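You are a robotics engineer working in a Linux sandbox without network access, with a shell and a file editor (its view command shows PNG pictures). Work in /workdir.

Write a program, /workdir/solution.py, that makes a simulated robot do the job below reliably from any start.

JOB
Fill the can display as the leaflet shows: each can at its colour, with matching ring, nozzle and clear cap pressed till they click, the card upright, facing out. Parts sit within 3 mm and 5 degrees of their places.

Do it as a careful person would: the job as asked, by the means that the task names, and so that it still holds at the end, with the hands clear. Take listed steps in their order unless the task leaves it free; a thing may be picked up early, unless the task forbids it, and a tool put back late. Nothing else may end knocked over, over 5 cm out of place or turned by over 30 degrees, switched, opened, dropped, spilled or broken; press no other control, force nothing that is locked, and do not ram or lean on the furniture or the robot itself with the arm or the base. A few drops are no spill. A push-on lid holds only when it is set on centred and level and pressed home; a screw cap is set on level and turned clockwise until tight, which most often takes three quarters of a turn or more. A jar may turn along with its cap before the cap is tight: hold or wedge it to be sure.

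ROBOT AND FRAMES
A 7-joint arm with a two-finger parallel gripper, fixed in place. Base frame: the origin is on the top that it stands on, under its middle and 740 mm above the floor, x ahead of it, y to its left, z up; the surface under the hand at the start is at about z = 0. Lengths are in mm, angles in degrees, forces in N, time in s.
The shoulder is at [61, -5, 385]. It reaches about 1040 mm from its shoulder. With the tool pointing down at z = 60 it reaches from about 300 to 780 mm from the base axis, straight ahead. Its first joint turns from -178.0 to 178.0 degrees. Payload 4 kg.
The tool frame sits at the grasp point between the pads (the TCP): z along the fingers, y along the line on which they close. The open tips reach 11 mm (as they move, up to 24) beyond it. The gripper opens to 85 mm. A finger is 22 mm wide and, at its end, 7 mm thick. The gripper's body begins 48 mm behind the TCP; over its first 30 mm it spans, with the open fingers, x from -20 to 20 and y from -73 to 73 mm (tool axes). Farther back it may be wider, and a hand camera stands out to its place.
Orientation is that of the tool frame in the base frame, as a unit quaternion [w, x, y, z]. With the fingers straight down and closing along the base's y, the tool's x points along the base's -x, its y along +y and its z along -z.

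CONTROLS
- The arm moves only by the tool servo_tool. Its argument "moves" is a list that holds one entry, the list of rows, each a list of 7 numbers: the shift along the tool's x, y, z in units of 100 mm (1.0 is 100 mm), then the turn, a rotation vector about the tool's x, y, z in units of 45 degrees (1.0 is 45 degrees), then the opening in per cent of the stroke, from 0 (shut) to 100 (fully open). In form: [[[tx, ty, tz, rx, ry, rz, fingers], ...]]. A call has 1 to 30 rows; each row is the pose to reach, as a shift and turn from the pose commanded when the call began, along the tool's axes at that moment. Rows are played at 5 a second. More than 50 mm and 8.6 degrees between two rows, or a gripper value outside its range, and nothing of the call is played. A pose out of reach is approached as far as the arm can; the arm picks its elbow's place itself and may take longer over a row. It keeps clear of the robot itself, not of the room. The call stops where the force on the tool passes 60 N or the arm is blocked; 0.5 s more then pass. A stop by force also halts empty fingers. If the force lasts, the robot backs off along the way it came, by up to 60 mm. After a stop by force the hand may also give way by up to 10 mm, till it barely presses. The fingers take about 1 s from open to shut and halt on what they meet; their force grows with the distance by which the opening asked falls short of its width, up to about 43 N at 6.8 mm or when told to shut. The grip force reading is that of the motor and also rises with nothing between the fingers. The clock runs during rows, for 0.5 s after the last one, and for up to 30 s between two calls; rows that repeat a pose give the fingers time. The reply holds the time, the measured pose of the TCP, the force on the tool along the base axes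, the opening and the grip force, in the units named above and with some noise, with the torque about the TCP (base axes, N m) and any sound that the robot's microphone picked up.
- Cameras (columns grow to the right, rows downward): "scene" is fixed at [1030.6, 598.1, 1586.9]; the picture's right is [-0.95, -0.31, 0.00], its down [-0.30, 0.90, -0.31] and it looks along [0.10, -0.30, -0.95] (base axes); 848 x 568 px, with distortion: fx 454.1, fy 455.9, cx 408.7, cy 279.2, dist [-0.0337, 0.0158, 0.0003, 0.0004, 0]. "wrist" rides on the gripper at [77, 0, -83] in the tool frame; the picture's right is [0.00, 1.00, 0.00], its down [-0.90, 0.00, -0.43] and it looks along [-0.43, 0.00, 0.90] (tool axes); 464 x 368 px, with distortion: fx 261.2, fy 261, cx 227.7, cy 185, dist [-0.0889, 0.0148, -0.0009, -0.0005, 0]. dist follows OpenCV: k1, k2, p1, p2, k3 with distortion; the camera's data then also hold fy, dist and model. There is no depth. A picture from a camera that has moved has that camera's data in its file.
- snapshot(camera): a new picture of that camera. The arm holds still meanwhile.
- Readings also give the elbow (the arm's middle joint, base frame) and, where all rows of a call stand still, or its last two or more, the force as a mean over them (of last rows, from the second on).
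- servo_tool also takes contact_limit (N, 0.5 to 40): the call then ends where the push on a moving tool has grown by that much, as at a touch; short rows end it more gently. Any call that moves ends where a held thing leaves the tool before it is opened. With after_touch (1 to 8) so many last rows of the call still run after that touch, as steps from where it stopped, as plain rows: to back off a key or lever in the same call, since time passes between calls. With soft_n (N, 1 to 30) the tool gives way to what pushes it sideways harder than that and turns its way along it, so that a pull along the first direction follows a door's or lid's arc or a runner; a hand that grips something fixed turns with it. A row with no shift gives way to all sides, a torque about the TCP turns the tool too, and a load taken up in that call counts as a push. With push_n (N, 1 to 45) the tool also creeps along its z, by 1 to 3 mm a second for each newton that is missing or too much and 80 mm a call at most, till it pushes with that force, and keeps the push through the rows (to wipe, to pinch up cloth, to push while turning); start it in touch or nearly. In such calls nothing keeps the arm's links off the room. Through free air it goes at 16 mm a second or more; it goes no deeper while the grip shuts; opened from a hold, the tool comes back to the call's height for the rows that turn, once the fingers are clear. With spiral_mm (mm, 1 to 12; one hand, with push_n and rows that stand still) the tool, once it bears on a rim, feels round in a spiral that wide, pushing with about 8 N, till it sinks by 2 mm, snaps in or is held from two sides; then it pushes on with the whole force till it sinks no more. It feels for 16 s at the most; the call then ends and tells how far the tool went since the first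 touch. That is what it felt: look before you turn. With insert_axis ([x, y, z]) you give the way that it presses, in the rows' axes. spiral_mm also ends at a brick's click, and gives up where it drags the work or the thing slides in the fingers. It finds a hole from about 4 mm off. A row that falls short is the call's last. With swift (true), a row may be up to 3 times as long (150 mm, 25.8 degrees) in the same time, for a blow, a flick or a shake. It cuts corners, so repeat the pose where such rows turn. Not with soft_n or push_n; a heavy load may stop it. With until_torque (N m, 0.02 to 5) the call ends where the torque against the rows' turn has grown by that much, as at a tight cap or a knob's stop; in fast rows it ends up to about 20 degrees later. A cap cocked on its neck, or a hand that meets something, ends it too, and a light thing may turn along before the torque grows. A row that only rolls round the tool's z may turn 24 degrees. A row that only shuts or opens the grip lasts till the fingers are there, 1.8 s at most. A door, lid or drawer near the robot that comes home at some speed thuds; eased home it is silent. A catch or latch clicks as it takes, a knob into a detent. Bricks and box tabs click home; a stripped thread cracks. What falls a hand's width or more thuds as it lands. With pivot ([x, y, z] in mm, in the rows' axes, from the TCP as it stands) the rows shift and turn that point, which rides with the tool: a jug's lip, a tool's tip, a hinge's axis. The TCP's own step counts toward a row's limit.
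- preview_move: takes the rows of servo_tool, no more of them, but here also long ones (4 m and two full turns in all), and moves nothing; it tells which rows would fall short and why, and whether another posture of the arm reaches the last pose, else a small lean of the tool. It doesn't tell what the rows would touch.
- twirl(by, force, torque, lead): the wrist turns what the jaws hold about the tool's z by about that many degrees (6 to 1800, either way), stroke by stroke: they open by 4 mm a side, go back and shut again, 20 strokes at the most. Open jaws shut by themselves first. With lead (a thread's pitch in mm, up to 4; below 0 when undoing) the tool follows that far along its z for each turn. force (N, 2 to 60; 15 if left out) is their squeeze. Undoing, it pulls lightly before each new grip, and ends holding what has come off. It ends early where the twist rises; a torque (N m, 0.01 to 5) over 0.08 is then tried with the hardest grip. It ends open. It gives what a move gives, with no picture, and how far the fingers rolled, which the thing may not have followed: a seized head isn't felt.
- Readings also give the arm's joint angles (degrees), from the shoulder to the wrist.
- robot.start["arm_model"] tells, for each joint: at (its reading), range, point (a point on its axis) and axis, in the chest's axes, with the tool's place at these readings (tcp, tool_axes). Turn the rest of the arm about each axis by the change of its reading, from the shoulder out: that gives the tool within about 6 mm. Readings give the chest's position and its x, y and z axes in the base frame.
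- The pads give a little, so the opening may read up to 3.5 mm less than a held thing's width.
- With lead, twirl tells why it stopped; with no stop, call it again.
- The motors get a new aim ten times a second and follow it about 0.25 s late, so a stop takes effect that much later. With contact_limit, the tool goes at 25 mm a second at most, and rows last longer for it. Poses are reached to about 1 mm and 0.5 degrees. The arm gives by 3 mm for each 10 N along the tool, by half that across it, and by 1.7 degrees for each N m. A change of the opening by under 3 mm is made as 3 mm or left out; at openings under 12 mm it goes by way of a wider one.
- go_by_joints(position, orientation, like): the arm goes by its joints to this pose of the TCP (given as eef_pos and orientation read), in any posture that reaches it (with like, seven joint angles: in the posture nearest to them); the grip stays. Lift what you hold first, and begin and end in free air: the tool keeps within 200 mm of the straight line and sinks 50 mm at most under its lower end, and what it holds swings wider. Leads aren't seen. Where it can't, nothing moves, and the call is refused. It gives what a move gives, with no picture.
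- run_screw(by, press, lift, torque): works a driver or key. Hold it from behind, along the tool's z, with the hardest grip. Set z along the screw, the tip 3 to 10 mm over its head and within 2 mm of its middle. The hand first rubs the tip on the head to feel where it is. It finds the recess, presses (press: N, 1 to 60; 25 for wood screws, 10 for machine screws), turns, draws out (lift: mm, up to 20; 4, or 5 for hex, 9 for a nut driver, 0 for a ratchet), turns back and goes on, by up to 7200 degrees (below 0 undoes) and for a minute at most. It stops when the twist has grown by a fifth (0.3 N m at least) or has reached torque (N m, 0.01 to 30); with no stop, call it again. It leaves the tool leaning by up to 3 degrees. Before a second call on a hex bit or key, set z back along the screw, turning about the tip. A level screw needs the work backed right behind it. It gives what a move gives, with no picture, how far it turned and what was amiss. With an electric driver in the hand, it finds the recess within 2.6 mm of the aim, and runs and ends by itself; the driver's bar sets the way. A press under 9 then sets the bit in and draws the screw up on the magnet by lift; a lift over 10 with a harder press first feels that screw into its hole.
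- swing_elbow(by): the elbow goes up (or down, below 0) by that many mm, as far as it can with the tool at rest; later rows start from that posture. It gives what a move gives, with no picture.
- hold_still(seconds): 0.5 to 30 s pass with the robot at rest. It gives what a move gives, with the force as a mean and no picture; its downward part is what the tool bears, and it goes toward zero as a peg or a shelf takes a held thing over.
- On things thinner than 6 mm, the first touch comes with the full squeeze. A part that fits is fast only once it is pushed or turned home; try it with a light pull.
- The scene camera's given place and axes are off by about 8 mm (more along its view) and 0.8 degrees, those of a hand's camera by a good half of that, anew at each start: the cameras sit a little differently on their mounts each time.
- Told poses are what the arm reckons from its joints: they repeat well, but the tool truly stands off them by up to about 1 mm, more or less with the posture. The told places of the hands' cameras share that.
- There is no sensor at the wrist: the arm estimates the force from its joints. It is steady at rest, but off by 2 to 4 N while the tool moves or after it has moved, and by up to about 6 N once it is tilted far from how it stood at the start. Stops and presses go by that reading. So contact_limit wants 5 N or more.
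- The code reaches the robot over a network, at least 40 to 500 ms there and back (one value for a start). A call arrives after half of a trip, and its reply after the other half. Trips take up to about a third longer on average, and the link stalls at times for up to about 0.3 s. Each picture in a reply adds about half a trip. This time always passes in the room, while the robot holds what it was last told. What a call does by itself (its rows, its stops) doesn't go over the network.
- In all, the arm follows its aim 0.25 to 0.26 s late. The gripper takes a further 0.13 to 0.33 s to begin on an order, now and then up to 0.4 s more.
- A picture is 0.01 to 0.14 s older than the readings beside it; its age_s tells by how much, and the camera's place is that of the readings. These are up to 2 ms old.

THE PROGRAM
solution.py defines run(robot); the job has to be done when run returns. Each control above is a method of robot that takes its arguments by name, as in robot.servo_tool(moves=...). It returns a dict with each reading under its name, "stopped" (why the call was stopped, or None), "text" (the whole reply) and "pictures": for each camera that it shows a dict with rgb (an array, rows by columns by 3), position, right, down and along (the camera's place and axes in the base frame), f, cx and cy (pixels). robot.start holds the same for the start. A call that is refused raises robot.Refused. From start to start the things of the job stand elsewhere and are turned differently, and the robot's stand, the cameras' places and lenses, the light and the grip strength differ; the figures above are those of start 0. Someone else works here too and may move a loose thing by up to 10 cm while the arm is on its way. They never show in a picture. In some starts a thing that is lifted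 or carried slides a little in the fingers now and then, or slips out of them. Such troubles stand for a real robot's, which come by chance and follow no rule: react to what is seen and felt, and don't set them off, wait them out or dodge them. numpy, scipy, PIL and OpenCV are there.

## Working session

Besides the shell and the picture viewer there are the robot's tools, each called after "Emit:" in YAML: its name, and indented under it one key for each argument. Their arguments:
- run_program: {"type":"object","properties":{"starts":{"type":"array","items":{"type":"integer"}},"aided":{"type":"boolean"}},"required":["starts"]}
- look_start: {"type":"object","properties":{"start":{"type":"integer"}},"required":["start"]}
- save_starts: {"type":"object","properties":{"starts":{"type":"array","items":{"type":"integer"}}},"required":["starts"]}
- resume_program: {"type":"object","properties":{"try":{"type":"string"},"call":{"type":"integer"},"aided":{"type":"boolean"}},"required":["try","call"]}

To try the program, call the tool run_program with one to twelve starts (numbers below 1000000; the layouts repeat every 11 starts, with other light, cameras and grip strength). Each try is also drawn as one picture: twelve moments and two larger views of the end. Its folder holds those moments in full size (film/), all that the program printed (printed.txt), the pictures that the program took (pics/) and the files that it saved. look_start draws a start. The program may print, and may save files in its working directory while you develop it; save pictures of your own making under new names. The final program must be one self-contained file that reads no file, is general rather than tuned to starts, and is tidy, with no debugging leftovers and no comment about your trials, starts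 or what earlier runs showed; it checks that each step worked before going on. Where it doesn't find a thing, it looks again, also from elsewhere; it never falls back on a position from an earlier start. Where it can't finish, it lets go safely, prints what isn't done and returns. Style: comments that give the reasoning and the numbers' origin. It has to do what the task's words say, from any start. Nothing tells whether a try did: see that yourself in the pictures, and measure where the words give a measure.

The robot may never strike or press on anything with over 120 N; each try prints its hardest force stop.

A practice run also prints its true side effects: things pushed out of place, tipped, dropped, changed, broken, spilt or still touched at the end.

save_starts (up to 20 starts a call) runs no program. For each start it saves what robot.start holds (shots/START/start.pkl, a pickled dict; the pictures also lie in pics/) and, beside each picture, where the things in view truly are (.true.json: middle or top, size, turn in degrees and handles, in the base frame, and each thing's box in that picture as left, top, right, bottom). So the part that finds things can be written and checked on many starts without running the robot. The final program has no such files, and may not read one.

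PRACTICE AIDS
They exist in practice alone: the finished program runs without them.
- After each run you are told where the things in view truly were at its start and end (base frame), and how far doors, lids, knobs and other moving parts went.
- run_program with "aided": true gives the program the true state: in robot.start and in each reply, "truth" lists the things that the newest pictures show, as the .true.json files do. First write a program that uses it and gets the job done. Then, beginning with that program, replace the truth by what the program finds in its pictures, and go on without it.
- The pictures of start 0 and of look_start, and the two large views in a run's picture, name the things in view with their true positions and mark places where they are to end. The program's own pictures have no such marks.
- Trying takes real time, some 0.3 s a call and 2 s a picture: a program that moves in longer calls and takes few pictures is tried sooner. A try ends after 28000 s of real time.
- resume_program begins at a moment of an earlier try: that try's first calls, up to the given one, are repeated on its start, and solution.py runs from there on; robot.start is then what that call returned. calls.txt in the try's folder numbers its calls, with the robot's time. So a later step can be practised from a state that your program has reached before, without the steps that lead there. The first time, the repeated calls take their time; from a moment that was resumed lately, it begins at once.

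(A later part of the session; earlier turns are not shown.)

```bash
cd /workdir/my; wc -l src/*.py; cat src/h_job.py
```

```text
    91 src/a_geometry.py
   319 src/b_things.py
    91 src/c_armmodel.py
   222 src/d_vision.py
   397 src/e_scene.py
   221 src/f_arm.py
   296 src/g_plan.py
   566 src/h_job.py
   119 src/z_debug.py
    26 src/z_exp1.py
    38 src/z_exp2.py
  2386 total


# ----------------------------------------------------------------------------------- the job

HOVER = 45          # a carried part arrives this far above where it would first touch
# Where a part rests on its mate instead of going in, these offsets are tried in turn. A ring has
# the least play, 1.3 mm all round, so the offsets are that far apart.
PECKS = [(0, 0), (0, 0)] + [(r * np.cos(a), r * np.sin(a)) for r, turn in ((1.6, 0), (3, .5))
                            for a in (np.array([0, 3, 1, 4, 2, 5]) + turn) * np.pi / 3]
# Overview pictures as (bearing, the camera's distance from the base axis, its height, its pitch outwards).
SWEEP = ([(b, 450, 520, 15) for b in (3, -25, -53)] + [(b, 390, 520, -15) for b in (-63, -30, 3, 36, 69)]
         + [(b, 450, 520, 15) for b in (80, 55, 30)])


class Job:
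    def __init__(self, robot):
        self.scene = Scene()
        self.arm = Arm(robot, self.scene)
        self.planner = Planner(self.arm)
        self.holder_shows = None

    # -- looking

    def look_at(self, place, distance, count, subject=(), earlier=(), side=(0, 0, 0)):
        views = []
        for _ in range(count):
            self.arm.travel(self.planner.vantage(place, distance, [*earlier, *views], subject, side))
            views.append(self.arm.look())
        return views

    def glance(self, *how, **more):
        """Like look_at, but a place that is out of the camera's reach just gives no pictures."""
        try:
            return self.look_at(*how, **more)
        except Dropped:
            raise
        except Trouble:
            return []

    def sweep(self):
        """Pictures of the whole table. Only the room straight ahead is known to be free, so the arm
        first swings there; from then on the hand stays well inside what it has seen to be table."""
        arm, views, seen = self.arm, [], None
        arm.rise(max(400 - arm.T[2, 3], 0))
        x, y, _ = arm.T[:3, 3] - SHOULDER
        arm.travel(arm.joints - np.degrees(np.arctan2(y, x)) * np.eye(7)[0])
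        for bearing, out, height, pitch in SWEEP:
            eye = SHOULDER * X + cylindrical(out, np.radians(bearing), height)
            if seen is None or abs(bearing) < 10 or cv2.pointPolygonTest(seen, tuple(eye[:2]), True) > 125:
                axes = downward(bearing + 180, -pitch - 25.5)
                arm.travel(easiest(pose(eye - axes @ CAMERA[:3, 3], axes))[0])
                views.append(arm.look())
                seen = cv2.convexHull(self.scene.bare_table(views))
        return views

    def survey(self):
        scene, arm = self.scene, self.arm
        arm.fingers(STROKE)
        views = self.sweep()
        scene.find_table(views)
        # A guess that has stood up to further looks needs less merit.
        for enough in (1.1, .95, .8, .65):
            count, found = len(views), scene.find_leaflet(views) > enough
            if not found:
                views += self.glance(scene.leaflet.centre, 480, 2, [scene.leaflet], views, -.3 * scene.leaflet.T[:3, 1])
            for place in self.search_places(arm.T[:3, 3]):
                if sum(view.shows(place, 750) for view in views) < 2:
                    views += self.glance(place, 480, 1, earlier=views)
            if len(views) > count:
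                scene.find_table(views)
            if found:
                break
        else:
            raise Trouble('the leaflet, which stands in the way of the arm, cannot be made out')
        arm.unknown_below = 140             # the cans are the next tallest
        if not scene.find_holder(views):
            views += self.search_holder()
        views += self.look_at(scene.holder.centre, 290, 4, [scene.holder])
        scene.calibrate(views)
        scene.fit([scene.leaflet], views, 3 * SLIDE)
        scene.find_boards(views)
        # Most parts stand on or near the boards. Whatever else seems to be a part gets two close looks too.
        for board in scene.boards:
            views += self.look_at(board.centre, 330, 2)
        for _ in range(2):
            scene.find_parts(views)
            count = len(views)
            for part in scene.known([scene.leaflet, scene.holder]):
                close = [view for view in views if view.shows(part.centre, 450)]
                views += self.look_at(part.centre, 300, 2 - len(close), scene.parts, close)
            if len(views) == count:
                break
        for part in scene.parts[:4] + [scene.card]:
            if part.T is None:
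                self.search(part)
        scene.fixtures.append(Thing("card's stand", scene.card.T, (100, 26, 18)))
        arm.unknown_below = 0

    def search_places(self, near):
        """Places to look at, one picture's width apart over the table, the nearest first."""
        places = chart_points(0, step=220).reshape(-1, 3)
        places = places[(self.scene.inside_table(places) > 20) & (norm(places - SHOULDER * X, axis=1) < 950)]
        places = [p for p in places if min(t.distance(p[None] + Z)[0] for t in self.scene.known() + ROBOT) > 0]
        return sorted(places, key=lambda p: norm(p - near))

    def search_with(self, find, near, name):
        """Look round a place, then ever further off, till find succeeds on the latest pictures. A second
        round looks at the same places from other sides."""
        views, places = [], [near] + self.search_places(near)
        seen = [[] for _ in places]
        for place, earlier in list(zip(places, seen)) * 2:
            fresh = self.glance(place, 340, 2 + (place is near), earlier=earlier)
            earlier += fresh
            views = views[-4:] + fresh
            if fresh and find(views):
                return views
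        raise Halt(f'the {name} is nowhere to be seen')

    def search_holder(self):
        holder = self.scene.holder
        near = np.array([520., 0, 0]) if holder.T is None else holder.centre
        return self.search_with(self.scene.find_holder, near, holder.name)

    def search(self, part):
        near = self.scene.holder.centre if part.last_seen is None else part.last_seen
        part.T = None
        self.search_with(lambda views: self.scene.find(part, views), near, part.name)

    def examine(self, part):
        """Measure a loose part from two sides; from two more if it shows faintly or does not stand.
        Return the pictures, and whether they bear it out."""
        scene, views, needed = self.scene, [], part.evident

        def look_twice(within):
            places = part.centre + np.outer([-1, 0, 1], part.T[:3, 0]) * (part.size[0] - part.width) / 3
            for side in (.4, -.4):
                views.extend(self.glance(places, 165 + part.height / 2, 1, [part], views, side * part.telling))
            if not views:
                return 0
            scene.locate(part, views, part.centre, within, part.T)
            return scene.presence(part, views)[0]

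        present = look_twice(8 + part.height / 10)
        if present > needed / 2 and (present < needed or part.toppled and part.round):
            look_twice(8)
            needed *= .75 if part.round else 1          # the card never shows faintly
        scene.right_way_up(part, views)
        present = scene.presence(part, views)[0] * scene.painted(part, views)
        return views, present > needed and not scene.gone(part, views)

    def inspect(self, part):
        """Make sure where a part is. Anything near it that has gone from its place is found again too,
        since it may now stand in the hand's way."""
        scene, part.missed_at = self.scene, []
        for _ in range(4):
            if part.T is None:
                self.search(part)
            part.last_seen = part.centre
            views, there = self.examine(part)
            if there:
                scene.settle(part, views)
                part.along = part.T[:3, 0]
                gone = [p for p in scene.known([part, scene.leaflet]) if not p.seated and scene.gone(p, views)]
                for other in gone:
                    self.find_again(other, views)
                if not gone or not scene.gone(part, self.look_at(part.centre, 200, 1, [part])):
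                    return views
            part.missed_at.append(part.last_seen)
            scene.find(part, views)
        raise Trouble(f'the {part.name} cannot be made out')

    def find_again(self, thing, views):
        if thing is self.scene.holder:
            if not self.scene.find_holder(views):
                self.search_holder()
        else:
            thing.last_seen = thing.centre
            if not self.scene.find(thing, views):
                self.search(thing)

    # -- taking

    def check_place(self, part, views):
        """Take one more picture of a part that the hand is coming to, and fit it afresh."""
        views.append(self.arm.look())
        before = part.T
        self.scene.fit([part], views, [1.5, 1.5, 0, 0, 0, 1.5], doubt=[2, 2, 0, 0, 0, 2])
        if norm(part.T[:3, 3] - before[:3, 3]) > 5 or self.scene.gone(part, views[-1:]):
            part.T = before
            raise Trouble(f'the {part.name} is no longer where it was')

    def pick(self, part):
        """Take a part and lift it. Tell whether it may go straight to its place."""
        arm, scene = self.arm, self.scene
        arm.fingers(STROKE)
        self.inspect(part)
        if part is scene.card:
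            self.stand_card()
        _, tool, above = self.planner.take(part)
        if tool is None:
            raise Trouble(f'the hand finds no room to take the {part.name}')
        relative, may_insert = inv(part.T) @ tool, not part.needs_standing
        arm.fingers(part.width + 2 * PLAY)
        arm.travel(above)
        top, views = arm.T[2, 3], []
        try:
            self.check_place(part, views)
            arm.reach(shifted(part.T @ relative, (top - tool[2, 3]) * Z))
            if arm.feel(part.T @ relative) and arm.T[2, 3] > tool[2, 3] + 2:
                part.shunned.append(tool)
                raise Trouble(f'the fingers met something beside the {part.name}')
            self.check_place(part, views)
            arm.reach(part.T @ relative)
            arm.take(part)
        except Trouble:
            arm.rise(top - arm.T[2, 3])
            raise
        bottom = apply(arm.T @ arm.grip, part.skin())[:, 2].min()
        tops = [t.top for t in scene.known([scene.leaflet]) if t.distance(arm.T[None, :3, 3])[0] < 150]
        arm.rise(max(max(tops, default=0) + 20 - bottom, 60))
        return may_insert

    # -- a card that has fallen over

    def stand_card(self):
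        """Lying flat, the card can't be taken by its faces, and a grip from edge to edge would spoil it. So
        it is slid to a side of the holder, which the cans make heavy enough, and tipped up against that."""
        card = self.scene.card
        for _ in range(15):
            if not card.toppled:
                return
            if not card.lying:
                self.lay_card_down()
            else:
                place, way = self.planner.tipping_place()
                along, _, across = apply(inv(place), card.centre[None])[0]
                turn = (heading_of(place) - heading_of(card.T) + 180) % 360 - 180
                if abs(turn) > 8:
                    way = self.planner.turning_way(place)
                if abs(turn) > 8 and norm(way) < 16:
                    self.turn_card(np.clip(turn, -120, 120))
                elif abs(turn) > 8 or abs(along) > 12 or not 0 < across < 48:
                    self.drag_card(way)
                else:
                    self.tip_card_up(place @ pose(along * X))
            self.arm.fingers(STROKE)
            self.check_display(self.inspect(card), None)
        raise Trouble('the card could not be stood up')

    def set_fingertips(self, paths, opening):
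        """Feel the fingertips down at the start of the easiest of these paths. Return the hand's poses along
        it, at the height that was felt."""
        arm, paths = self.arm, paths @ pose(-fingertip(opening) * Z)
        cost, joints = self.planner.path_costs(np.hstack([shifted(paths[:, :1], 60 * Z), shifted(paths, 12 * Z)]),
                                               opening, ignore=[self.scene.card])
        if not np.isfinite(cost.min()):
            raise Trouble('the hand finds no room at the card')
        path = paths[cost.argmin()]
        arm.fingers(opening)
        arm.travel(joints[cost.argmin(), 0])
        self.check_place(self.scene.card, [])
        arm.reach(shifted(path[0], 20 * Z))
        arm.feel(shifted(path[0], -12 * Z))
        return shifted(path, (arm.T - path[0])[2, 3] * Z)

    def drag_card(self, way):
        """The pads grip its face better than the table does."""
        card, share = self.scene.card, np.linspace(0, 1, 8)
        heading, lean = grid(HEADINGS, [5, 20, 35])
        axes = downward(heading[:, None], lean[:, None] * (1 - share) + 5 * share)
        path = self.set_fingertips(pose(card.centre + np.outer(share, way), axes), 20)
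        self.arm.follow(path[1:], step=7, rest=3, push_n=TOUCH)
        self.arm.rise(60)
        card.T = shifted(card.T, way + (2 - card.centre[2]) * Z)

    def turn_card(self, by):
        """The fingers stand on either side of it without gripping, which gives it 13 degrees of slack."""
        card = self.scene.card
        headings = heading_of(card.T) + np.add.outer([0, 180], np.linspace(0, by + 13 * np.sign(by), 10))
        path = self.set_fingertips(pose(card.centre, downward(headings)), card.height + 7)
        self.arm.follow(shifted(path, 1.5 * Z), rest=3)
        self.arm.rise(60)
        card.T = pose(card.centre, about(Z, by)) @ shifted(card.T, -card.centre)

    def tip_card_up(self, place):
        """The sides of the fingertips push its lower edge against the holder, and swing its upper edge round
        that, on a circle that is tight enough to pin it with 6 N. On a 4 mm edge that would not hold for long.
        So one finger leads and lifts the edge, while the other stays down and then takes over with its flank."""
        arm, card, out = self.arm, self.scene.card, place[:3, 2]
        angle = np.radians(np.r_[0, 0, 0, 0:14:2.7, 13.5, 13.5, 18:91:4.5])
        across, up = 58.5 * np.cos(angle) + 2.5 * np.sin(angle), 65 * np.sin(angle) - 1
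        across[:2], up[0] = [((apply(card.T, card.skin()) - place[:3, 3]) @ out).max() + 9, 68], 0
        lead, drop = np.interp(np.arange(len(angle)), [8, 10], [4, -4]), np.clip(up - 1, 0, 13)
        # The fingertips are 22 mm wide and 57 mm apart, so a degree's turn parts them by a millimetre.
        tips = place[:3, 3] + np.outer(across + 2 + 11, out) + np.outer(up - drop / 2, Z)
        axes = about(Z, lead) @ about(out, drop) @ downward(heading_of(place) + np.array([[90], [-90]]))
        arm.follow(self.set_fingertips(pose(tips, axes), 50)[1:], step=8, rest=2)
        arm.follow([shifted(arm.aim, 10 * out), shifted(arm.aim, 10 * out + 40 * Z)])
        card.T = on_surface((place[:3, 3] + 2 * out) * [1, 1, 0], heading_of(place))

    def lay_card_down(self):
        """It stands on its head, so it is pushed over, away from the holder."""
        arm, card = self.arm, self.scene.card
        away = card.T[:3, 1] * np.sign(card.T[:3, 1] @ (card.centre - self.scene.holder.centre))
        tips = card.centre + (26 + fingertip(0)) * Z + np.outer([-22, 20], away)
        paths = pose(tips, downward(HEADINGS)[:, None])
        cost, joints = self.planner.path_costs(np.hstack([shifted(paths[:, :1], 60 * Z), paths]), 0, ignore=[card])
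        if not np.isfinite(cost.min()):
            raise Trouble('the hand finds no room at the card')
        arm.fingers(0)
        arm.travel(joints[cost.argmin(), 0])
        arm.follow(paths[cost.argmin()], step=10)
        arm.rise(60)
        card.last_seen, card.T = (card.centre + 40 * away) * [1, 1, 0], None

    # -- putting

    def check_grip(self, view):
        """See whether the part has slid or swung between the pads. What lies behind it can feign
        that, so the same must show again from higher up, against another background. Only coloured
        parts show well enough in the hand; for the others it is left to feel."""
        arm = self.arm
        if arm.load is self.scene.card:
            return self.check_card_grip(view)
        grip = self.seen_grip(view) if arm.load.colour else arm.grip
        if not np.allclose(grip, arm.grip):
            arm.rise(35)
            again = self.seen_grip(arm.look())
            if norm(apply(again - grip, arm.load.skin()), axis=1).mean() < 1.5 + arm.load.height / 40:
                arm.grip, view.held[0].T = again, view.tool @ again

    def check_card_grip(self, view):
        """Measure where the card is along its length, if it hangs straight under the camera."""
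        arm, held = self.arm, view.held[0]
        if abs(arm.grip[0, 2]) < .1:
            shifts = np.arange(-9, 9, .25)
            poses = held.T @ pose(np.outer(shifts, X))
            scores = view.match(held.ends, inv(view.T) @ poses, BLURS[1], view.unhidden(hand=False), True)
            held.T = poses[(scores - abs(shifts) / 2).argmax()]
            arm.grip = inv(view.tool) @ held.T

    def seen_grip(self, view):
        """A picture from one side tells a slide, a shift and a swing apart poorly, so each further freedom
        must pay for itself with a clearly better match. Of a small part it can only tell a slide."""
        held = view.held[0]
        axes = view.tool[:3, :3] @ about(Y, np.degrees(np.arctan2(*view.tool[2, [0, 2]])))      # z is up
        score = self.scene.scorer([held], [view])
        slides = shifted(held.T, np.outer(np.linspace(-1, .5, 46) * min(held.height / 2, 20), axes[:, 2]))
        poses = [held.T, slides[score(slides, .5).argmax()]]
        for swing in (0, 3) if held.height > 30 else ():
            self.scene.fit([held], [view], [2, 0, 3, 0, swing, 0], axes)
            poses.append(held.T)
            held.T = poses[0]
        scores = score(np.array(poses), 1)
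        self.report_grip(poses, scores[None], view)
        return inv(view.tool) @ poses[(scores / [1, 1.15, 1.3, 1.42][:len(poses)]).argmax()]

    def report_grip(self, *a):
        pass

    def check_display(self, views, pocket):
        """Measure the holder, and the can that a part is to go on. Tell whether it is about where it was."""
        scene = self.scene
        before = scene.holder.T
        scene.fit(scene.display(), views, 2 * SLIDE)
        present, visible = scene.presence(scene.holder, views[-1:], scene.holder.outline)
        if visible > .1 and present < self.holder_shows:
            self.find_again(scene.holder, views[-1:])
            if abs(scene.holder.T - before).max() < 3:
                self.holder_shows = present - .1        # a false alarm
            return False
        if abs(scene.holder.T - before)[:3, 3].max() > 8 or norm(turn_between(before, scene.holder.T)) > 3:
            return False
        if pocket and scene.stack(pocket):
            scene.fit(scene.stack(pocket), views, [1, 1, 0, 0, 0, 0], doubt=[.6, .6, 0, 0, 0, 0])
        return True

    def hand_for(self, goal):
        """The hand pose, nearest to the present one, that holds the load at a goal."""
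        arm = self.arm
        if arm.load.round:
            turn = goal[:3, :3].T @ (arm.aim @ arm.grip)[:3, :3]
            goal = goal @ pose(axes=about(Z, np.degrees(np.arctan2(turn[1, 0] - turn[0, 1], turn[0, 0] + turn[1, 1]))))
        return goal @ inv(arm.grip)

    def deliver(self, part, may_insert):
        """Bring the part in the hand home if this grip allows it, else to where it can be taken anew."""
        arm = self.arm
        for _ in range(6):
            home, tool, above = self.planner.bring(part, arm.grip, may_insert)
            goal = tool @ arm.grip
            arm.travel(above)
            view = arm.look()
            self.check_grip(view)
            if norm(turn_between(self.hand_for(goal), tool)) > 8:
                continue
            if not home:
                self.set_down(part, goal)
                may_insert = True
            else:
                in_holder = inv(self.scene.home(part)) @ goal
                if self.check_display([view], part.pocket):
                    may_insert = self.insert(part, in_holder, view)
            if not arm.load:
                return
        raise Trouble(f'the {part.name} could not be brought to its place')

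    def set_down(self, part, goal):
        arm = self.arm
        arm.reach(shifted(self.hand_for(goal), 12 * Z))
        arm.feel(shifted(self.hand_for(goal), -6 * Z))
        if part is self.scene.card:
            return self.regrip_card(goal[2, 3])
        arm.release()
        arm.rise(part.top - arm.T[2, 3] + 50)

    def regrip_card(self, floor):
        """Only an upright hand fits between the caps. So the card is stood on its edge, where the
        half-open fingers keep it from falling while the hand rights itself about them."""
        arm, card = self.arm, self.scene.card
        arm.release(5)
        card.T = on_surface([*card.T[:2, 3], floor], heading_of(card.T))
        arm.reach(card.T @ inv(upright_grip(card, arm.grip)))
        arm.take(card)
        arm.rise(60)

    def insert(self, part, in_holder, first_view):
        """Feel the part into its place and leave it there. Return False if it will not go in with
        this grip; if the holder has moved, the part just stays in the hand."""
        arm, scene, views = self.arm, self.scene, [first_view]
        clicks, lift = arm.clicks, (part.entry + 12) * Z
        for peck in PECKS if part.round else PECKS[:3]:
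            arm.reach(shifted(self.hand_for(scene.home(part) @ in_holder), lift))
            views.append(arm.look())
            self.check_grip(views[-1])
            if not self.check_display(views, part.pocket):
                arm.rise(HOVER)
                return True
            # A touch may shift the holder, so only the next picture counts after it.
            views, home = [], scene.home(part)
            tool = shifted(self.hand_for(home @ in_holder), home[:3, :2] @ peck)
            arm.reach(shifted(tool, lift))
            if part.round or self.lead_card_in(tool):
                arm.feel(shifted(tool, -7 * Z))
            is_in = arm.T[2, 3] - tool[2, 3] < part.engaged
            fast = arm.clicks > clicks or is_in and (not part.snaps or arm.press(22))
            if fast or arm.T[2, 3] - tool[2, 3] < min(part.engaged, 5):
                self.leave(part, fast)
                return True
            arm.reach(shifted(tool, lift))
        arm.rise(HOVER)
        return False

    def lead_card_in(self, tool):
        """The slot is only 1.4 mm longer than the card, and chamfered only along its sides. So the card is
        tipped, one corner goes in well short of the slot's end and slides up to it, and the other follows."""
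        arm = self.arm

        def tipped(along, lift):
            return tool @ arm.grip @ pose([along, 0, lift], about(Y, 4)) @ inv(arm.grip)

        arm.reach(tipped(-2.5, 22))
        if arm.feel(tipped(-2.5, 9.5)):
            return False
        arm.feel(tipped(1, 9.5))
        return not arm.feel(tipped(.7, 3))

    def leave(self, part, fast):
        """Let go of a part that is in its place, and make sure that it is."""
        arm, scene = self.arm, self.scene
        arm.release()
        part.T = scene.home(part)
        part.sunk, part.along = max(scene.holder.height - part.seat_z, 0), part.T[:3, 0]
        arm.rise(max(part.top - arm.T[2, 3] + 45, 50))
        if not fast:
            self.press_home(part)
        part.seated = True
        views = [arm.look()]
        self.check_display(views, part.pocket)
        if not part.snaps and (scene.gone(part, views) or part is scene.card and not self.card_is_home()):
            part.seated = False
            raise Trouble(f'the {part.name} did not stay in its place')

    def card_is_home(self):
        """Look at the card from in front, and measure how deep and how level it stands in its slot."""
        scene, card = self.scene, self.scene.card
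        views = self.look_at(card.centre, 220, 2, [card], side=-.6 * card.T[:3, 1])
        scene.fit(scene.display(), views, 2 * SLIDE)
        home = scene.home(card)
        scene.fit([card], views, [1.5, .7, 3, 1.5, 2, 0], home[:3, :3])
        scene.face_card(views)
        lean, tilt, yaw = abs(turn_between(home, card.T))
        return (scene.presence(card, views)[0] > card.evident and (card.T - home)[2, 3] < 3
                and tilt < 2.5 and max(lean, yaw) < 6)

    def press_home(self, part):
        """A weak grip slides on a part before it clicks; then the fingertips press on its top instead."""
        arm = self.arm
        opening = 25 if isinstance(part, Ring) else 0       # astride the valve cup, or together
        arm.fingers(opening)
        heading = np.degrees(np.arctan2(arm.T[1, 1], arm.T[0, 1])) - 90
        tool = pose(part.T[:3, 3] + (part.height + fingertip(opening)) * Z, downward(heading))
        clicks = arm.clicks
        arm.reach(shifted(tool, 30 * Z))
        arm.reach(shifted(tool, 12 * Z))
        there = arm.feel(shifted(tool, -7 * Z))
        clicked = arm.clicks > clicks or there and arm.press(35)
        arm.rise(50)
        arm.fingers(STROKE)
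        if not (there or clicked):
            part.last_seen, part.T = part.centre * [1, 1, 0], None
            raise Trouble(f'the {part.name} fell off its can')
        if not clicked:
            raise Trouble(f'the {part.name} did not click')

    # -- the whole

    def fit_part(self, part):
        # In its place the holder has a presence of 0.9 or more; pushed along its length, of up to 0.8.
        may_insert, self.holder_shows = True, .82
        for _ in range(7):
            try:
                if not self.arm.load:
                    may_insert = self.pick(part)
                self.deliver(part, may_insert)
            except Trouble as trouble:
                print(f'{trouble}; trying again')
            if part.seated:
                return
        raise Trouble(f'the {part.name} could not be fitted')

    def fill(self):
        scene = self.scene
        self.survey()
        for kind in (Can, Ring, Nozzle, Cap, Card):
            # The nearest first, since the hand leans over them to reach the farther ones.
            parts = sorted((p for p in scene.parts if isinstance(p, kind)),
                           key=lambda p: np.inf if p.T is None else norm((p.centre - SHOULDER)[:2]))
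            for part, pocket in zip(parts, COLOURS):
                if kind in (Nozzle, Cap):
                    part.pocket = pocket
                self.fit_part(part)

    def withdraw(self):
        """Put down what is still in the hand, and lift the hand clear of everything."""
        arm = self.arm
        if arm.load:
            _, tool, above = self.planner.bring(arm.load, arm.grip, False)
            arm.travel(above)
            arm.feel(shifted(tool, -7 * Z))
            arm.release()
        arm.rise(max(280 - arm.T[2, 3], 0))


def run(robot):
    job = Job(robot)
    try:
        job.fill()
    except (Trouble, Halt, robot.Refused) as trouble:
        print(f'Stopped: {trouble}.')
    try:
        job.withdraw()
    except (Trouble, Halt, robot.Refused) as trouble:
        print(f'The hand may not be clear: {trouble}.')
    left = [part.name for part in job.scene.parts if not part.seated]
    print('Not done: ' + ', '.join(left) + '.' if left else 'The display is filled.')
```

```bash
cd /workdir/my; cat src/e_scene.py
```

```text
# ------------------------------------------------------------------------------ what is where

BOARD_HEIGHT = 8


def turned_over(T, part):
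    return T @ pose(2 * part.pivot * Z, about(Y, 180))


class Scene:
    """The things of the job and their surroundings. A thing whose T is None is lost, or in the hand."""

    def __init__(self):
        self.camera = Camera()
        self.table, self.boards, self.fixtures = None, [], list(ROBOT)
        self.leaflet, self.holder, self.card = Leaflet('leaflet'), Holder('holder'), Card('card')
        self.parts = [Can('can', c) for c in COLOURS] + [Ring('ring', c) for c in COLOURS]
        self.parts += [Nozzle('nozzle') for _ in COLOURS] + [Cap('cap') for _ in COLOURS] + [self.card]

    def known(self, but=()):
        return [t for t in (self.leaflet, self.holder, *self.parts) if t.T is not None and t not in but]

    def obstacles(self, but=()):
        return self.known(but) + self.fixtures

    def stack(self, pocket):
        return [p for p in self.parts if p.seated and p.pocket == pocket]

    def display(self):
        return [self.holder] + [p for p in self.parts if p.seated]

    def home(self, part):
        """Where a part belongs: in the holder, or on its can as that really stands in its pocket."""
        T = self.holder.T @ part.seat
        for can in self.stack(part.pocket)[:1]:
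            T[:2, 3] = can.T[:2, 3]
        return T

    def inside_table(self, places):
        return (self.table.size[:2] / 2 - abs((places - self.table.centre) @ self.table.T[:3, :2])).min(-1)

    def inside_room(self, places):
        """How far places are from the furniture. A poster stand overhangs the table's left end by up to
        30 mm and a wire rack stands 130 mm off its right end; in front is an aisle, behind it a narrow one."""
        axes = self.table.T[:3, :2] * np.sign(self.table.T[[1, 0], [0, 1]])
        left, ahead = np.moveaxis((places - self.table.centre) @ axes, -1, 0)
        length, width = self.table.size[:2] / 2
        return np.min([length - 30 - left, length + 90 + left, width + 400 - ahead, width + 200 + ahead], 0)

    def floor(self, places):
        """The height of the table or board under places."""
        height = np.zeros(places.shape[:-1])
        for board in self.boards:
            height[board.distance(places * [1, 1, 0] + 4 * Z) < 0] = BOARD_HEIGHT
        return height

    # -- laying outlines over pictures

    def masks(self, thing, views):
        """For each view, the pixels in which nothing hides the thing. All views look down, so only what
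        is higher than the thing, or about as high and nearer, can do that, and only near the line of sight."""
        others, masks = [(t, t.top) for t in self.known([thing])], []
        centre, top = thing.centre, thing.top
        for view in views:
            eye = view.T[:3, 3]
            cover = [t for t, height in others
                     if height > (centre[2] if norm((t.centre - eye)[:2]) < norm((centre - eye)[:2]) - 20 else top + 2)
                     and t.distance(np.linspace(centre, eye, 30)).min() < norm(thing.size) / 2 + 25]
            cover += [held for held in view.held if held is not thing]
            masks.append(view.unhidden(cover, not view.between_pads(thing)))
        return masks

    def scorer(self, things, views):
        """A function that scores poses of the first thing, the others riding with it, at a blur in mm."""
        looks = [(view, thing, mask, inv(things[0].T) @ thing.T)
                 for thing in things for view, mask in zip(views, self.masks(thing, views))
                 if sample(mask, view.pixels(apply(thing.T, thing.skin() * 1.2))).any()]

        def score(poses, mm):
            return sum((view.match(thing.outline, inv(view.T) @ poses @ relative, view.blur_for(thing, mm), mask, mm < 2)
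                        for view, thing, mask, relative in looks), np.zeros(len(poses)))
        return score

    def fit(self, things, views, spread, axes=np.eye(3), doubt=None):
        """Move things, as one body, to where the views show them, and return the score. Spread tells how
        far they may be off along and about the axes; doubt, where given, what is likely."""
        start, middle, score = things[0].T, things[0].centre, self.scorer(things, views)
        spread = np.array(spread, float) + 1e-6
        doubt = 2 * spread if doubt is None else np.array(doubt, float) + 1e-6

        def poses(x):
            return pose(middle + x[..., :3] @ axes.T, spin(x[..., 3:] @ axes.T)) @ shifted(start, -middle)

        def cost(x):
            # One standard deviation costs as much as a quarter of a pixel's miss on a small part.
            return (3 * np.log1p((x / doubt) ** 2) + 300 * np.maximum(abs(x) / spread - 5, 0)).sum(1)

        x, reach = np.zeros(6), spread[:3].max()
        for share in (1, .4, .15, .05):
            x = climb(lambda x: score(poses(x), reach * share) - cost(x),
                      spread * share, x, 5, 24 * (spread > 1e-3).sum())
            if reach * share < .5:
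                break
        move = poses(x) @ inv(start)
        for thing in things:
            thing.T = move @ thing.T
        return score(things[0].T[None], 1.5)[0]

    def presence(self, thing, views, outline=None):
        """The share of a thing's visible outline that has an edge of the right kind, and how much of
        the outline is visible, in whole outlines."""
        found = visible = shares = 0
        for view, mask in zip(views, self.masks(thing, views)):
            pieces = view.trace(outline or thing.marks, (inv(view.T) @ thing.T)[None], BLURS[1], mask)
            strength, length, shows = (np.hstack(p) for p in zip(*pieces))
            # Edges are weaker in the shade, by the square of the light.
            light = sample(view.soft(BLURS[2]), view.pixels(apply(thing.T, thing.skin()))).mean().clip(.7, 1)
            found += (np.clip(strength / .1 / light ** 2, -1, 1) * length * shows).sum()
            visible += (length * shows).sum()
            shares += (length * shows).sum() / length.sum()
        return found / max(visible, 1), shares

    def painted(self, part, views):
        """From 0 to 1, how well a part's own colour shows on it, so that a ring and some wood can't pass for a
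        can, nor a board's corner for the card. Print and glare take up much of a label, so its best view counts."""
        shares = []
        for view, mask in zip(views, self.masks(part, views)):
            points = part.paint(apply(inv(part.T), view.T[None, :3, 3]))
            if points is not None:
                points = apply(part.T, points[0])
                shows = sample(mask, view.pixels(points)) > 0
                if shows.mean() > .4:
                    tints = np.array(view.tints(points))[:, shows]
                    shares.append((likeness(part.colour or 'other', *tints) - likeness('bare', *tints)).mean())
        shares = np.clip(np.array(shares or [1]) / .4, 0, 1)
        return shares.max() if part.colour else shares.mean()

    def gone(self, thing, views):
        """Whether the last of the views that has a clear sight of a thing's place shows it empty."""
        for view in views[::-1]:
            present, visible = self.presence(thing, [view])
            if visible > .6 and thing.shows_from(view.T[:3, 3]):
                return present < thing.evident / 2
        return False

    def best_start(self, thing, views, starts, mm, count=1):
        thing.T = starts[len(starts) // 2]
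        masks = [view.unhidden(self.known([thing])) for view in views]
        scores = sum(view.match(thing.outline, inv(view.T) @ starts, view.blur_for(thing, mm), mask)
                     for view, mask in zip(views, masks))
        return starts[np.argsort(-scores)[:count]]

    def choose(self, thing, views, starts, reach):
        """Fit the thing from each start and keep the best."""
        results = []
        for thing.T in starts:
            score = self.fit([thing], views, thing.leeway(reach))
            # In doubt, standing is the likelier. A nozzle's outline is much the same any way up.
            doubt = .03 * (thing.T[2, 2] < .7)
            if isinstance(thing, Nozzle):
                doubt += np.mean([view.shading_miss(*thing.shading()) for view in views])
            results.append((score - abs(score) * doubt, thing.T))
        score, thing.T = max(results, key=lambda result: result[0])
        return score

    # -- the surroundings

    def bare_table(self, views):
        """The places, as x and y, that show the table's green."""
        self.camera.learn_tint(views)
        points = chart_points(0, step=6)
        green = cv2.blur(chart(views, 'table', points), (3, 3))
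        _, labels, stats, _ = cv2.connectedComponentsWithStats(np.uint8(green > .25))
        large = np.isin(labels, 1 + np.flatnonzero(stats[1:, cv2.CC_STAT_AREA] > 400))
        if not large.any():
            raise Trouble('the table is not in view')
        return np.float32(points[large][:, :2])

    def find_table(self, views):
        """The smallest rectangle round the green, but for stray patches, with its x along its length."""
        points = self.bare_table(views)
        rough = cv2.minAreaRect(points)[2]
        frames = about(Z, rough + np.arange(-10, 10, .25))[:, :2, :2]
        low, high = np.quantile(points @ frames, [.01, .99], axis=1)
        best = (high - low).prod(1).argmin()
        middle, size = frames[best] @ (low + high)[best] / 2, (high - low)[best] * 1.02 + 6
        yaw = np.degrees(np.arctan2(*frames[best, ::-1, 0])) + 90 * (size[0] < size[1])
        self.table = Thing('table', on_surface([*middle, 0], yaw), (max(size), min(size), 0))

    def sheet_merit(self, poses, views, masks):
        """For poses of the leaflet, from 0 (anywhere else) to 2: how well the views agree on its print, plus
        the share of its outline that has an edge, less twice the share that shows table or wood instead.
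        No one of these would do, since the sheet is as dark as the table in shade and as pale as the floor."""
        points, prints, sums = apply(poses, Leaflet.PRINT), [], 0
        for view, mask in zip(views, masks):
            eyes = apply(inv(poses @ Leaflet.SHEET), view.T[None, :3, 3]) - 150 * Y
            in_front = eyes[..., 2] > .25 * norm(eyes, axis=-1)
            pixels, bare = view.pixels(points), likeness('bare', *view.tints(points))
            (edge, length, edge_shows), = view.trace(self.leaflet.outline, inv(view.T) @ poses, BLURS[2], mask)
            shows, length = sample(mask, pixels) * 1., length * edge_shows * in_front
            sums += np.array([[(bare * shows).sum(1), shows.sum(1)],
                              [(np.tanh(edge / .1) * length).sum(1), length.sum(1)]])
            fine, coarse = (sample(view.soft(blur), pixels).mean(-1) + .1 for blur in (BLURS[2], 8))
            prints.append((np.tanh(5 * np.log(fine / coarse)), shows * in_front))
        shared, total = 0, .05 * len(Leaflet.PRINT)         # a small overlap must not pass for agreement
        for (a, shows_a), (b, shows_b) in itertools.combinations(prints, 2):
            shared += (2 * a * b * shows_a * shows_b).sum(1)
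            total += ((a * a + b * b) * shows_a * shows_b).sum(1)
        bare, edged = sums[:, 0] / (sums[:, 1] + 100)
        return shared / total + edged - 2 * bare

    def find_leaflet(self, views):
        """Its lower edge is somewhere on the border of the bare table or boards, with table under its foot.
        Return the merit of the best place."""
        points, masks = chart_points(0, step=6), [view.unhidden(ROBOT) for view in views]
        bare = cv2.GaussianBlur(chart(views, 'bare', points), (0, 0), 2)
        back = -np.stack(np.gradient(bare), -1)
        border = (norm(back, axis=-1) > .04) & (abs(bare - .45) < .15)
        starts = on_surface(points[border], np.degrees(np.arctan2(-back[border, 0], back[border, 1])))
        feet = apply(starts, 90 * Y[None])[:, 0]
        starts = starts[(self.inside_table(feet) > 0) & (ROBOT[0].distance(feet + 80 * Z) > 60)]
        merits, results = self.sheet_merit(starts, views, masks), []
        for _ in range(6):
            start = starts[merits.argmax()]
            merits[norm(starts[:, :3, 3] - start[:3, 3], axis=1) < 40] = -np.inf
            x = climb(lambda x: self.sheet_merit(start @ on_surface(x * [1, 1, 0], x[:, 2]), views, masks),
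                      [25, 10, 6], np.zeros(3), 10, 60)
            results.append(start @ on_surface(x * [1, 1, 0], x[2]))
        merits = self.sheet_merit(np.array(results), views, masks)
        self.leaflet.T = results[merits.argmax()]
        self.report_merit(merits)
        return merits.max()

    def find_holder(self, views):
        """Any two of its coloured patches, at the right distance, give a guess."""
        holder, points, guesses = self.holder, chart_points(30), []
        riders = self.display()[1:]
        hidden_by = self.known([holder] + riders)
        patches = {c: summits(chart(views, c, points, hidden_by), points, 7, .1, 8) for c in COLOURS}
        for first, second in itertools.combinations(COLOURS, 2):
            for a, b in itertools.product(patches[first], patches[second]):
                if abs(norm(b - a) - (POCKET_X[second] - POCKET_X[first])) < 25:
                    guess = on_surface((a + b) / 2, np.degrees(np.arctan2(*(b - a)[1::-1])))
                    guesses.append(guess @ pose([-(POCKET_X[first] + POCKET_X[second]) / 2, 21, -30]))
        old = holder.T
        if guesses:
            self.choose(holder, views, self.best_start(holder, views, np.array(guesses), 6, 3), 6)
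        if not guesses or self.presence(holder, views)[0] < holder.evident:
            holder.T = old
            return False
        for part in riders:
            part.T = holder.T @ inv(old) @ part.T
        return True

    def calibrate(self, views):
        """Find the camera's true seat on the hand, as that with which all views agree on the holder."""
        holder, x = self.holder, np.zeros(9)
        start, masks = holder.T, self.masks(holder, views)
        doubt = np.array([4, 4, 4, .5, .5, .5])             # the stated error of the camera's mount

        def poses(x):
            return pose(x[..., :3], spin(x[..., 3:6])), start @ on_surface(x[..., 6:] * [1, 1, 0], x[..., 8])

        def score(x):
            offset, T = poses(x)
            return sum(view.match(holder.outline, inv(view.told @ offset) @ T, blur, mask, blur < 2)
                       for view, mask in zip(views, masks)) - 6 * ((x[:, :6] / doubt) ** 2).sum(1)

        for blur, share in zip(BLURS[[3, 2, 1, 0, 0]], (1, .6, .3, .12, .05)):
            x = climb(score, share * np.r_[doubt, 3, 3, 1], x, 10, 200)
        self.camera.offset, holder.T = poses(x)

    def find_boards(self, views):
        points = chart_points(BOARD_HEIGHT)
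        wood = (chart(views, 'wood', points, self.known()) > .3) & (self.inside_table(points) > -10)
        wood = cv2.morphologyEx(np.uint8(wood), cv2.MORPH_OPEN, np.ones((3, 3)))
        count, labels, stats, _ = cv2.connectedComponentsWithStats(wood)
        self.boards = []
        for label in 1 + np.flatnonzero(stats[1:, cv2.CC_STAT_AREA] > 1000):
            middle, size, yaw = cv2.minAreaRect(np.float32(points[labels == label][:, :2]))
            self.boards.append(Thing('board', on_surface([*middle, 0], yaw), (*np.add(size, 3), BOARD_HEIGHT)))

    # -- the loose parts

    def rests(self, part, place):
        """The poses in which a part may stand at a place, and those in which it may lie there."""
        foot = place * [1, 1, 0] + self.floor(place[None])[0] * Z
        standing = on_surface(foot, [0] if part.round else np.arange(0, 180, 10))
        lying = on_surface(foot + part.width / 2 * Z, HEADINGS[::2] if part.round else HEADINGS[:12])
        lying = lying @ pose(part.pivot * Y, about(X, 90))
        return [standing] if isinstance(part, Ring) else [standing, lying]

    def locate(self, part, views, place, within, guess=None):
        """Fit a part in whatever way it rests near a place, and return the score."""
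        shifts = np.stack(grid(*[np.linspace(-within, within, 7)] * 2, [0]), -1)
        starts = [self.best_start(part, views, shifted(rests[:, None], shifts).reshape(-1, 4, 4), within / 4)[0]
                  for rests in self.rests(part, place)]
        if isinstance(part, (Can, Cap)):
            starts.append(turned_over(starts[1], part))
        score = self.choose(part, views, starts + [guess] * (guess is not None), max(within / 4, 2))
        if part is self.card:
            self.face_card(views)
        return score

    def right_way_up(self, part, views):
        if sum(part.wrong_way_up(view, apply(inv(part.T), view.T[None, :3, 3])[0]) for view in views) > 0:
            part.T = turned_over(part.T, part)

    def settle(self, part, views):
        """A part that seems to stand or lie nearly flat does so exactly: fit it again that way."""
        tilt = angle_from_up(part.T[:3, 2])
        flat = 90 * round(tilt / 90)
        if abs(tilt - flat) > (6 if flat != 90 else 3):
            return
        axis = np.cross(Z, part.T[:3, 2] + 1e-9 * X)
        axes = about(axis / norm(axis), flat - tilt) @ part.T[:3, :3]
        lift = (part.width if flat == 90 else part.height) / 2
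        floors = np.array([0, BOARD_HEIGHT])
        misses = abs(part.centre[2] - lift - floors)
        best = (misses + 3 * (floors != self.floor(part.centre[None]))).argmin()
        if misses[best] < 5:
            part.T = pose([*part.centre[:2], floors[best] + lift], axes) @ pose(-part.height / 2 * Z)
            self.fit([part], views, [1.5, 1.5, 0, 0, 0, 2 * (flat == 90 or not part.round)])

    def face_card(self, views):
        """Of the four ways in which the card fills its outline, take the one that suits its print. The
        purple face has far less green than the white back, and a white headline across its upper part.
        Where neither shows, the card is taken to point as it did, and not to stand on its head."""
        card, masks = self.card, self.masks(self.card, views)
        bands = np.stack(grid([44, 48, 52, 21, 17, 13], [0], np.linspace(-40, 40, 17))[::-1], -1)

        def merit(T):
            votes = .015 * T[:3, 0] @ card.along + .04 * T[2, 2]
            for view, mask in zip(views, masks):
                eye = apply(inv(T), view.T[None, :3, 3])[0] - card.pivot * Z
                facing, (red, blue, light) = -eye[1] / norm(eye), view.tints(apply(T, bands))
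                purple = np.clip(red + blue - .3, -.15, .15).mean()
                headline = np.log(np.divide(*light.reshape(2, -1).mean(1))) * (facing > .3 and purple > 0)
                if abs(facing) > .15:
                    shows = sample(mask, view.pixels(apply(T, bands))).mean()
                    votes += (purple + headline * (shows > .9)) * shows * facing * 200 / norm(eye)
            return votes

        ways = card.T @ pose(axes=about(Z, [0, 180]))
        card.T = max([*ways, *turned_over(ways, card)], key=merit)

    def find(self, part, views):
        """Search the views for a part, and for its lost twins; tell whether it was found."""
        # The sign that gives each away, the height at which it lies, its size, and how near it is to the part.
        signs = {Can: [(part.colour, 35, 12, 24)], Ring: [(part.colour, 14, 12, 10)], Nozzle: [('white', 18, 4, 6)],
                 Cap: [('clear', 28, 12, 12)], Card: [('white', 71, 3, 15), ('other', 8, 20, 18)]}
        return any(self.find_by(part, views, *sign) for sign in signs[type(part)])

    def find_by(self, part, views, kind, z, blur, within):
        twins = [p for p in self.parts if p.name == part.name and p.T is None and p is not part]
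        part.T, part.sunk, points, found = None, 0, chart_points(z), []
        hidden_by = self.known() + ROBOT
        values = chart(views, kind, points, hidden_by, True) * (self.inside_table(points) > 15)
        if part is self.card and kind == 'white':
            values = streaks(values, 37)
        masks = [view.unhidden(hidden_by) for view in views]
        for place in summits(values, points, blur, .08, 5 + 3 * len(twins)):
            showing = [view for view, mask in zip(views, masks) if sample(mask, view.pixels(place[None]))[0]]
            nearest = sorted(showing, key=lambda view: norm(view.T[:3, 3] - place))[:4]
            if len(nearest) > 1:
                score = self.locate(part, nearest, place, within)
                present, visible = self.presence(part, nearest)
                present *= self.painted(part, nearest)
                mirage = sum(norm(part.centre - missed) < 25 for missed in part.missed_at) > 1
                if present > part.evident and visible > 1.1 and self.inside_table(part.centre) > 20 and not mirage:
                    found.append((present ** 2 * score, part.T, nearest))
                self.report_candidate(part, place, score, present, visible)
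        part.T, waiting = None, [part] + twins
        for _, T, nearest in sorted(found, key=lambda f: -f[0]):
            centre = apply(T, part.height / 2 * Z[None])
            if waiting and all(t.distance(centre)[0] > part.width / 5 for t in self.known() + ROBOT):
                waiting[0].T = T
                self.settle(waiting.pop(0), nearest)
        return part.T is not None

    def find_parts(self, views):
        """Find all parts afresh, each kind before those that it could pass for: a can for a ring, a blue
        ring for a cap, the glare on a cap for a nozzle."""
        for part in self.parts:
            part.T = None
        for kinds in ((Can, Card), (Ring, Cap, Nozzle)):
            for part in {part.name: part for kind in kinds for part in self.parts if isinstance(part, kind)}.values():
                self.find(part, views)
            self.find_boards(views)

    def report_candidate(self, *a):
        pass

    def report_merit(self, *a):
        pass
```

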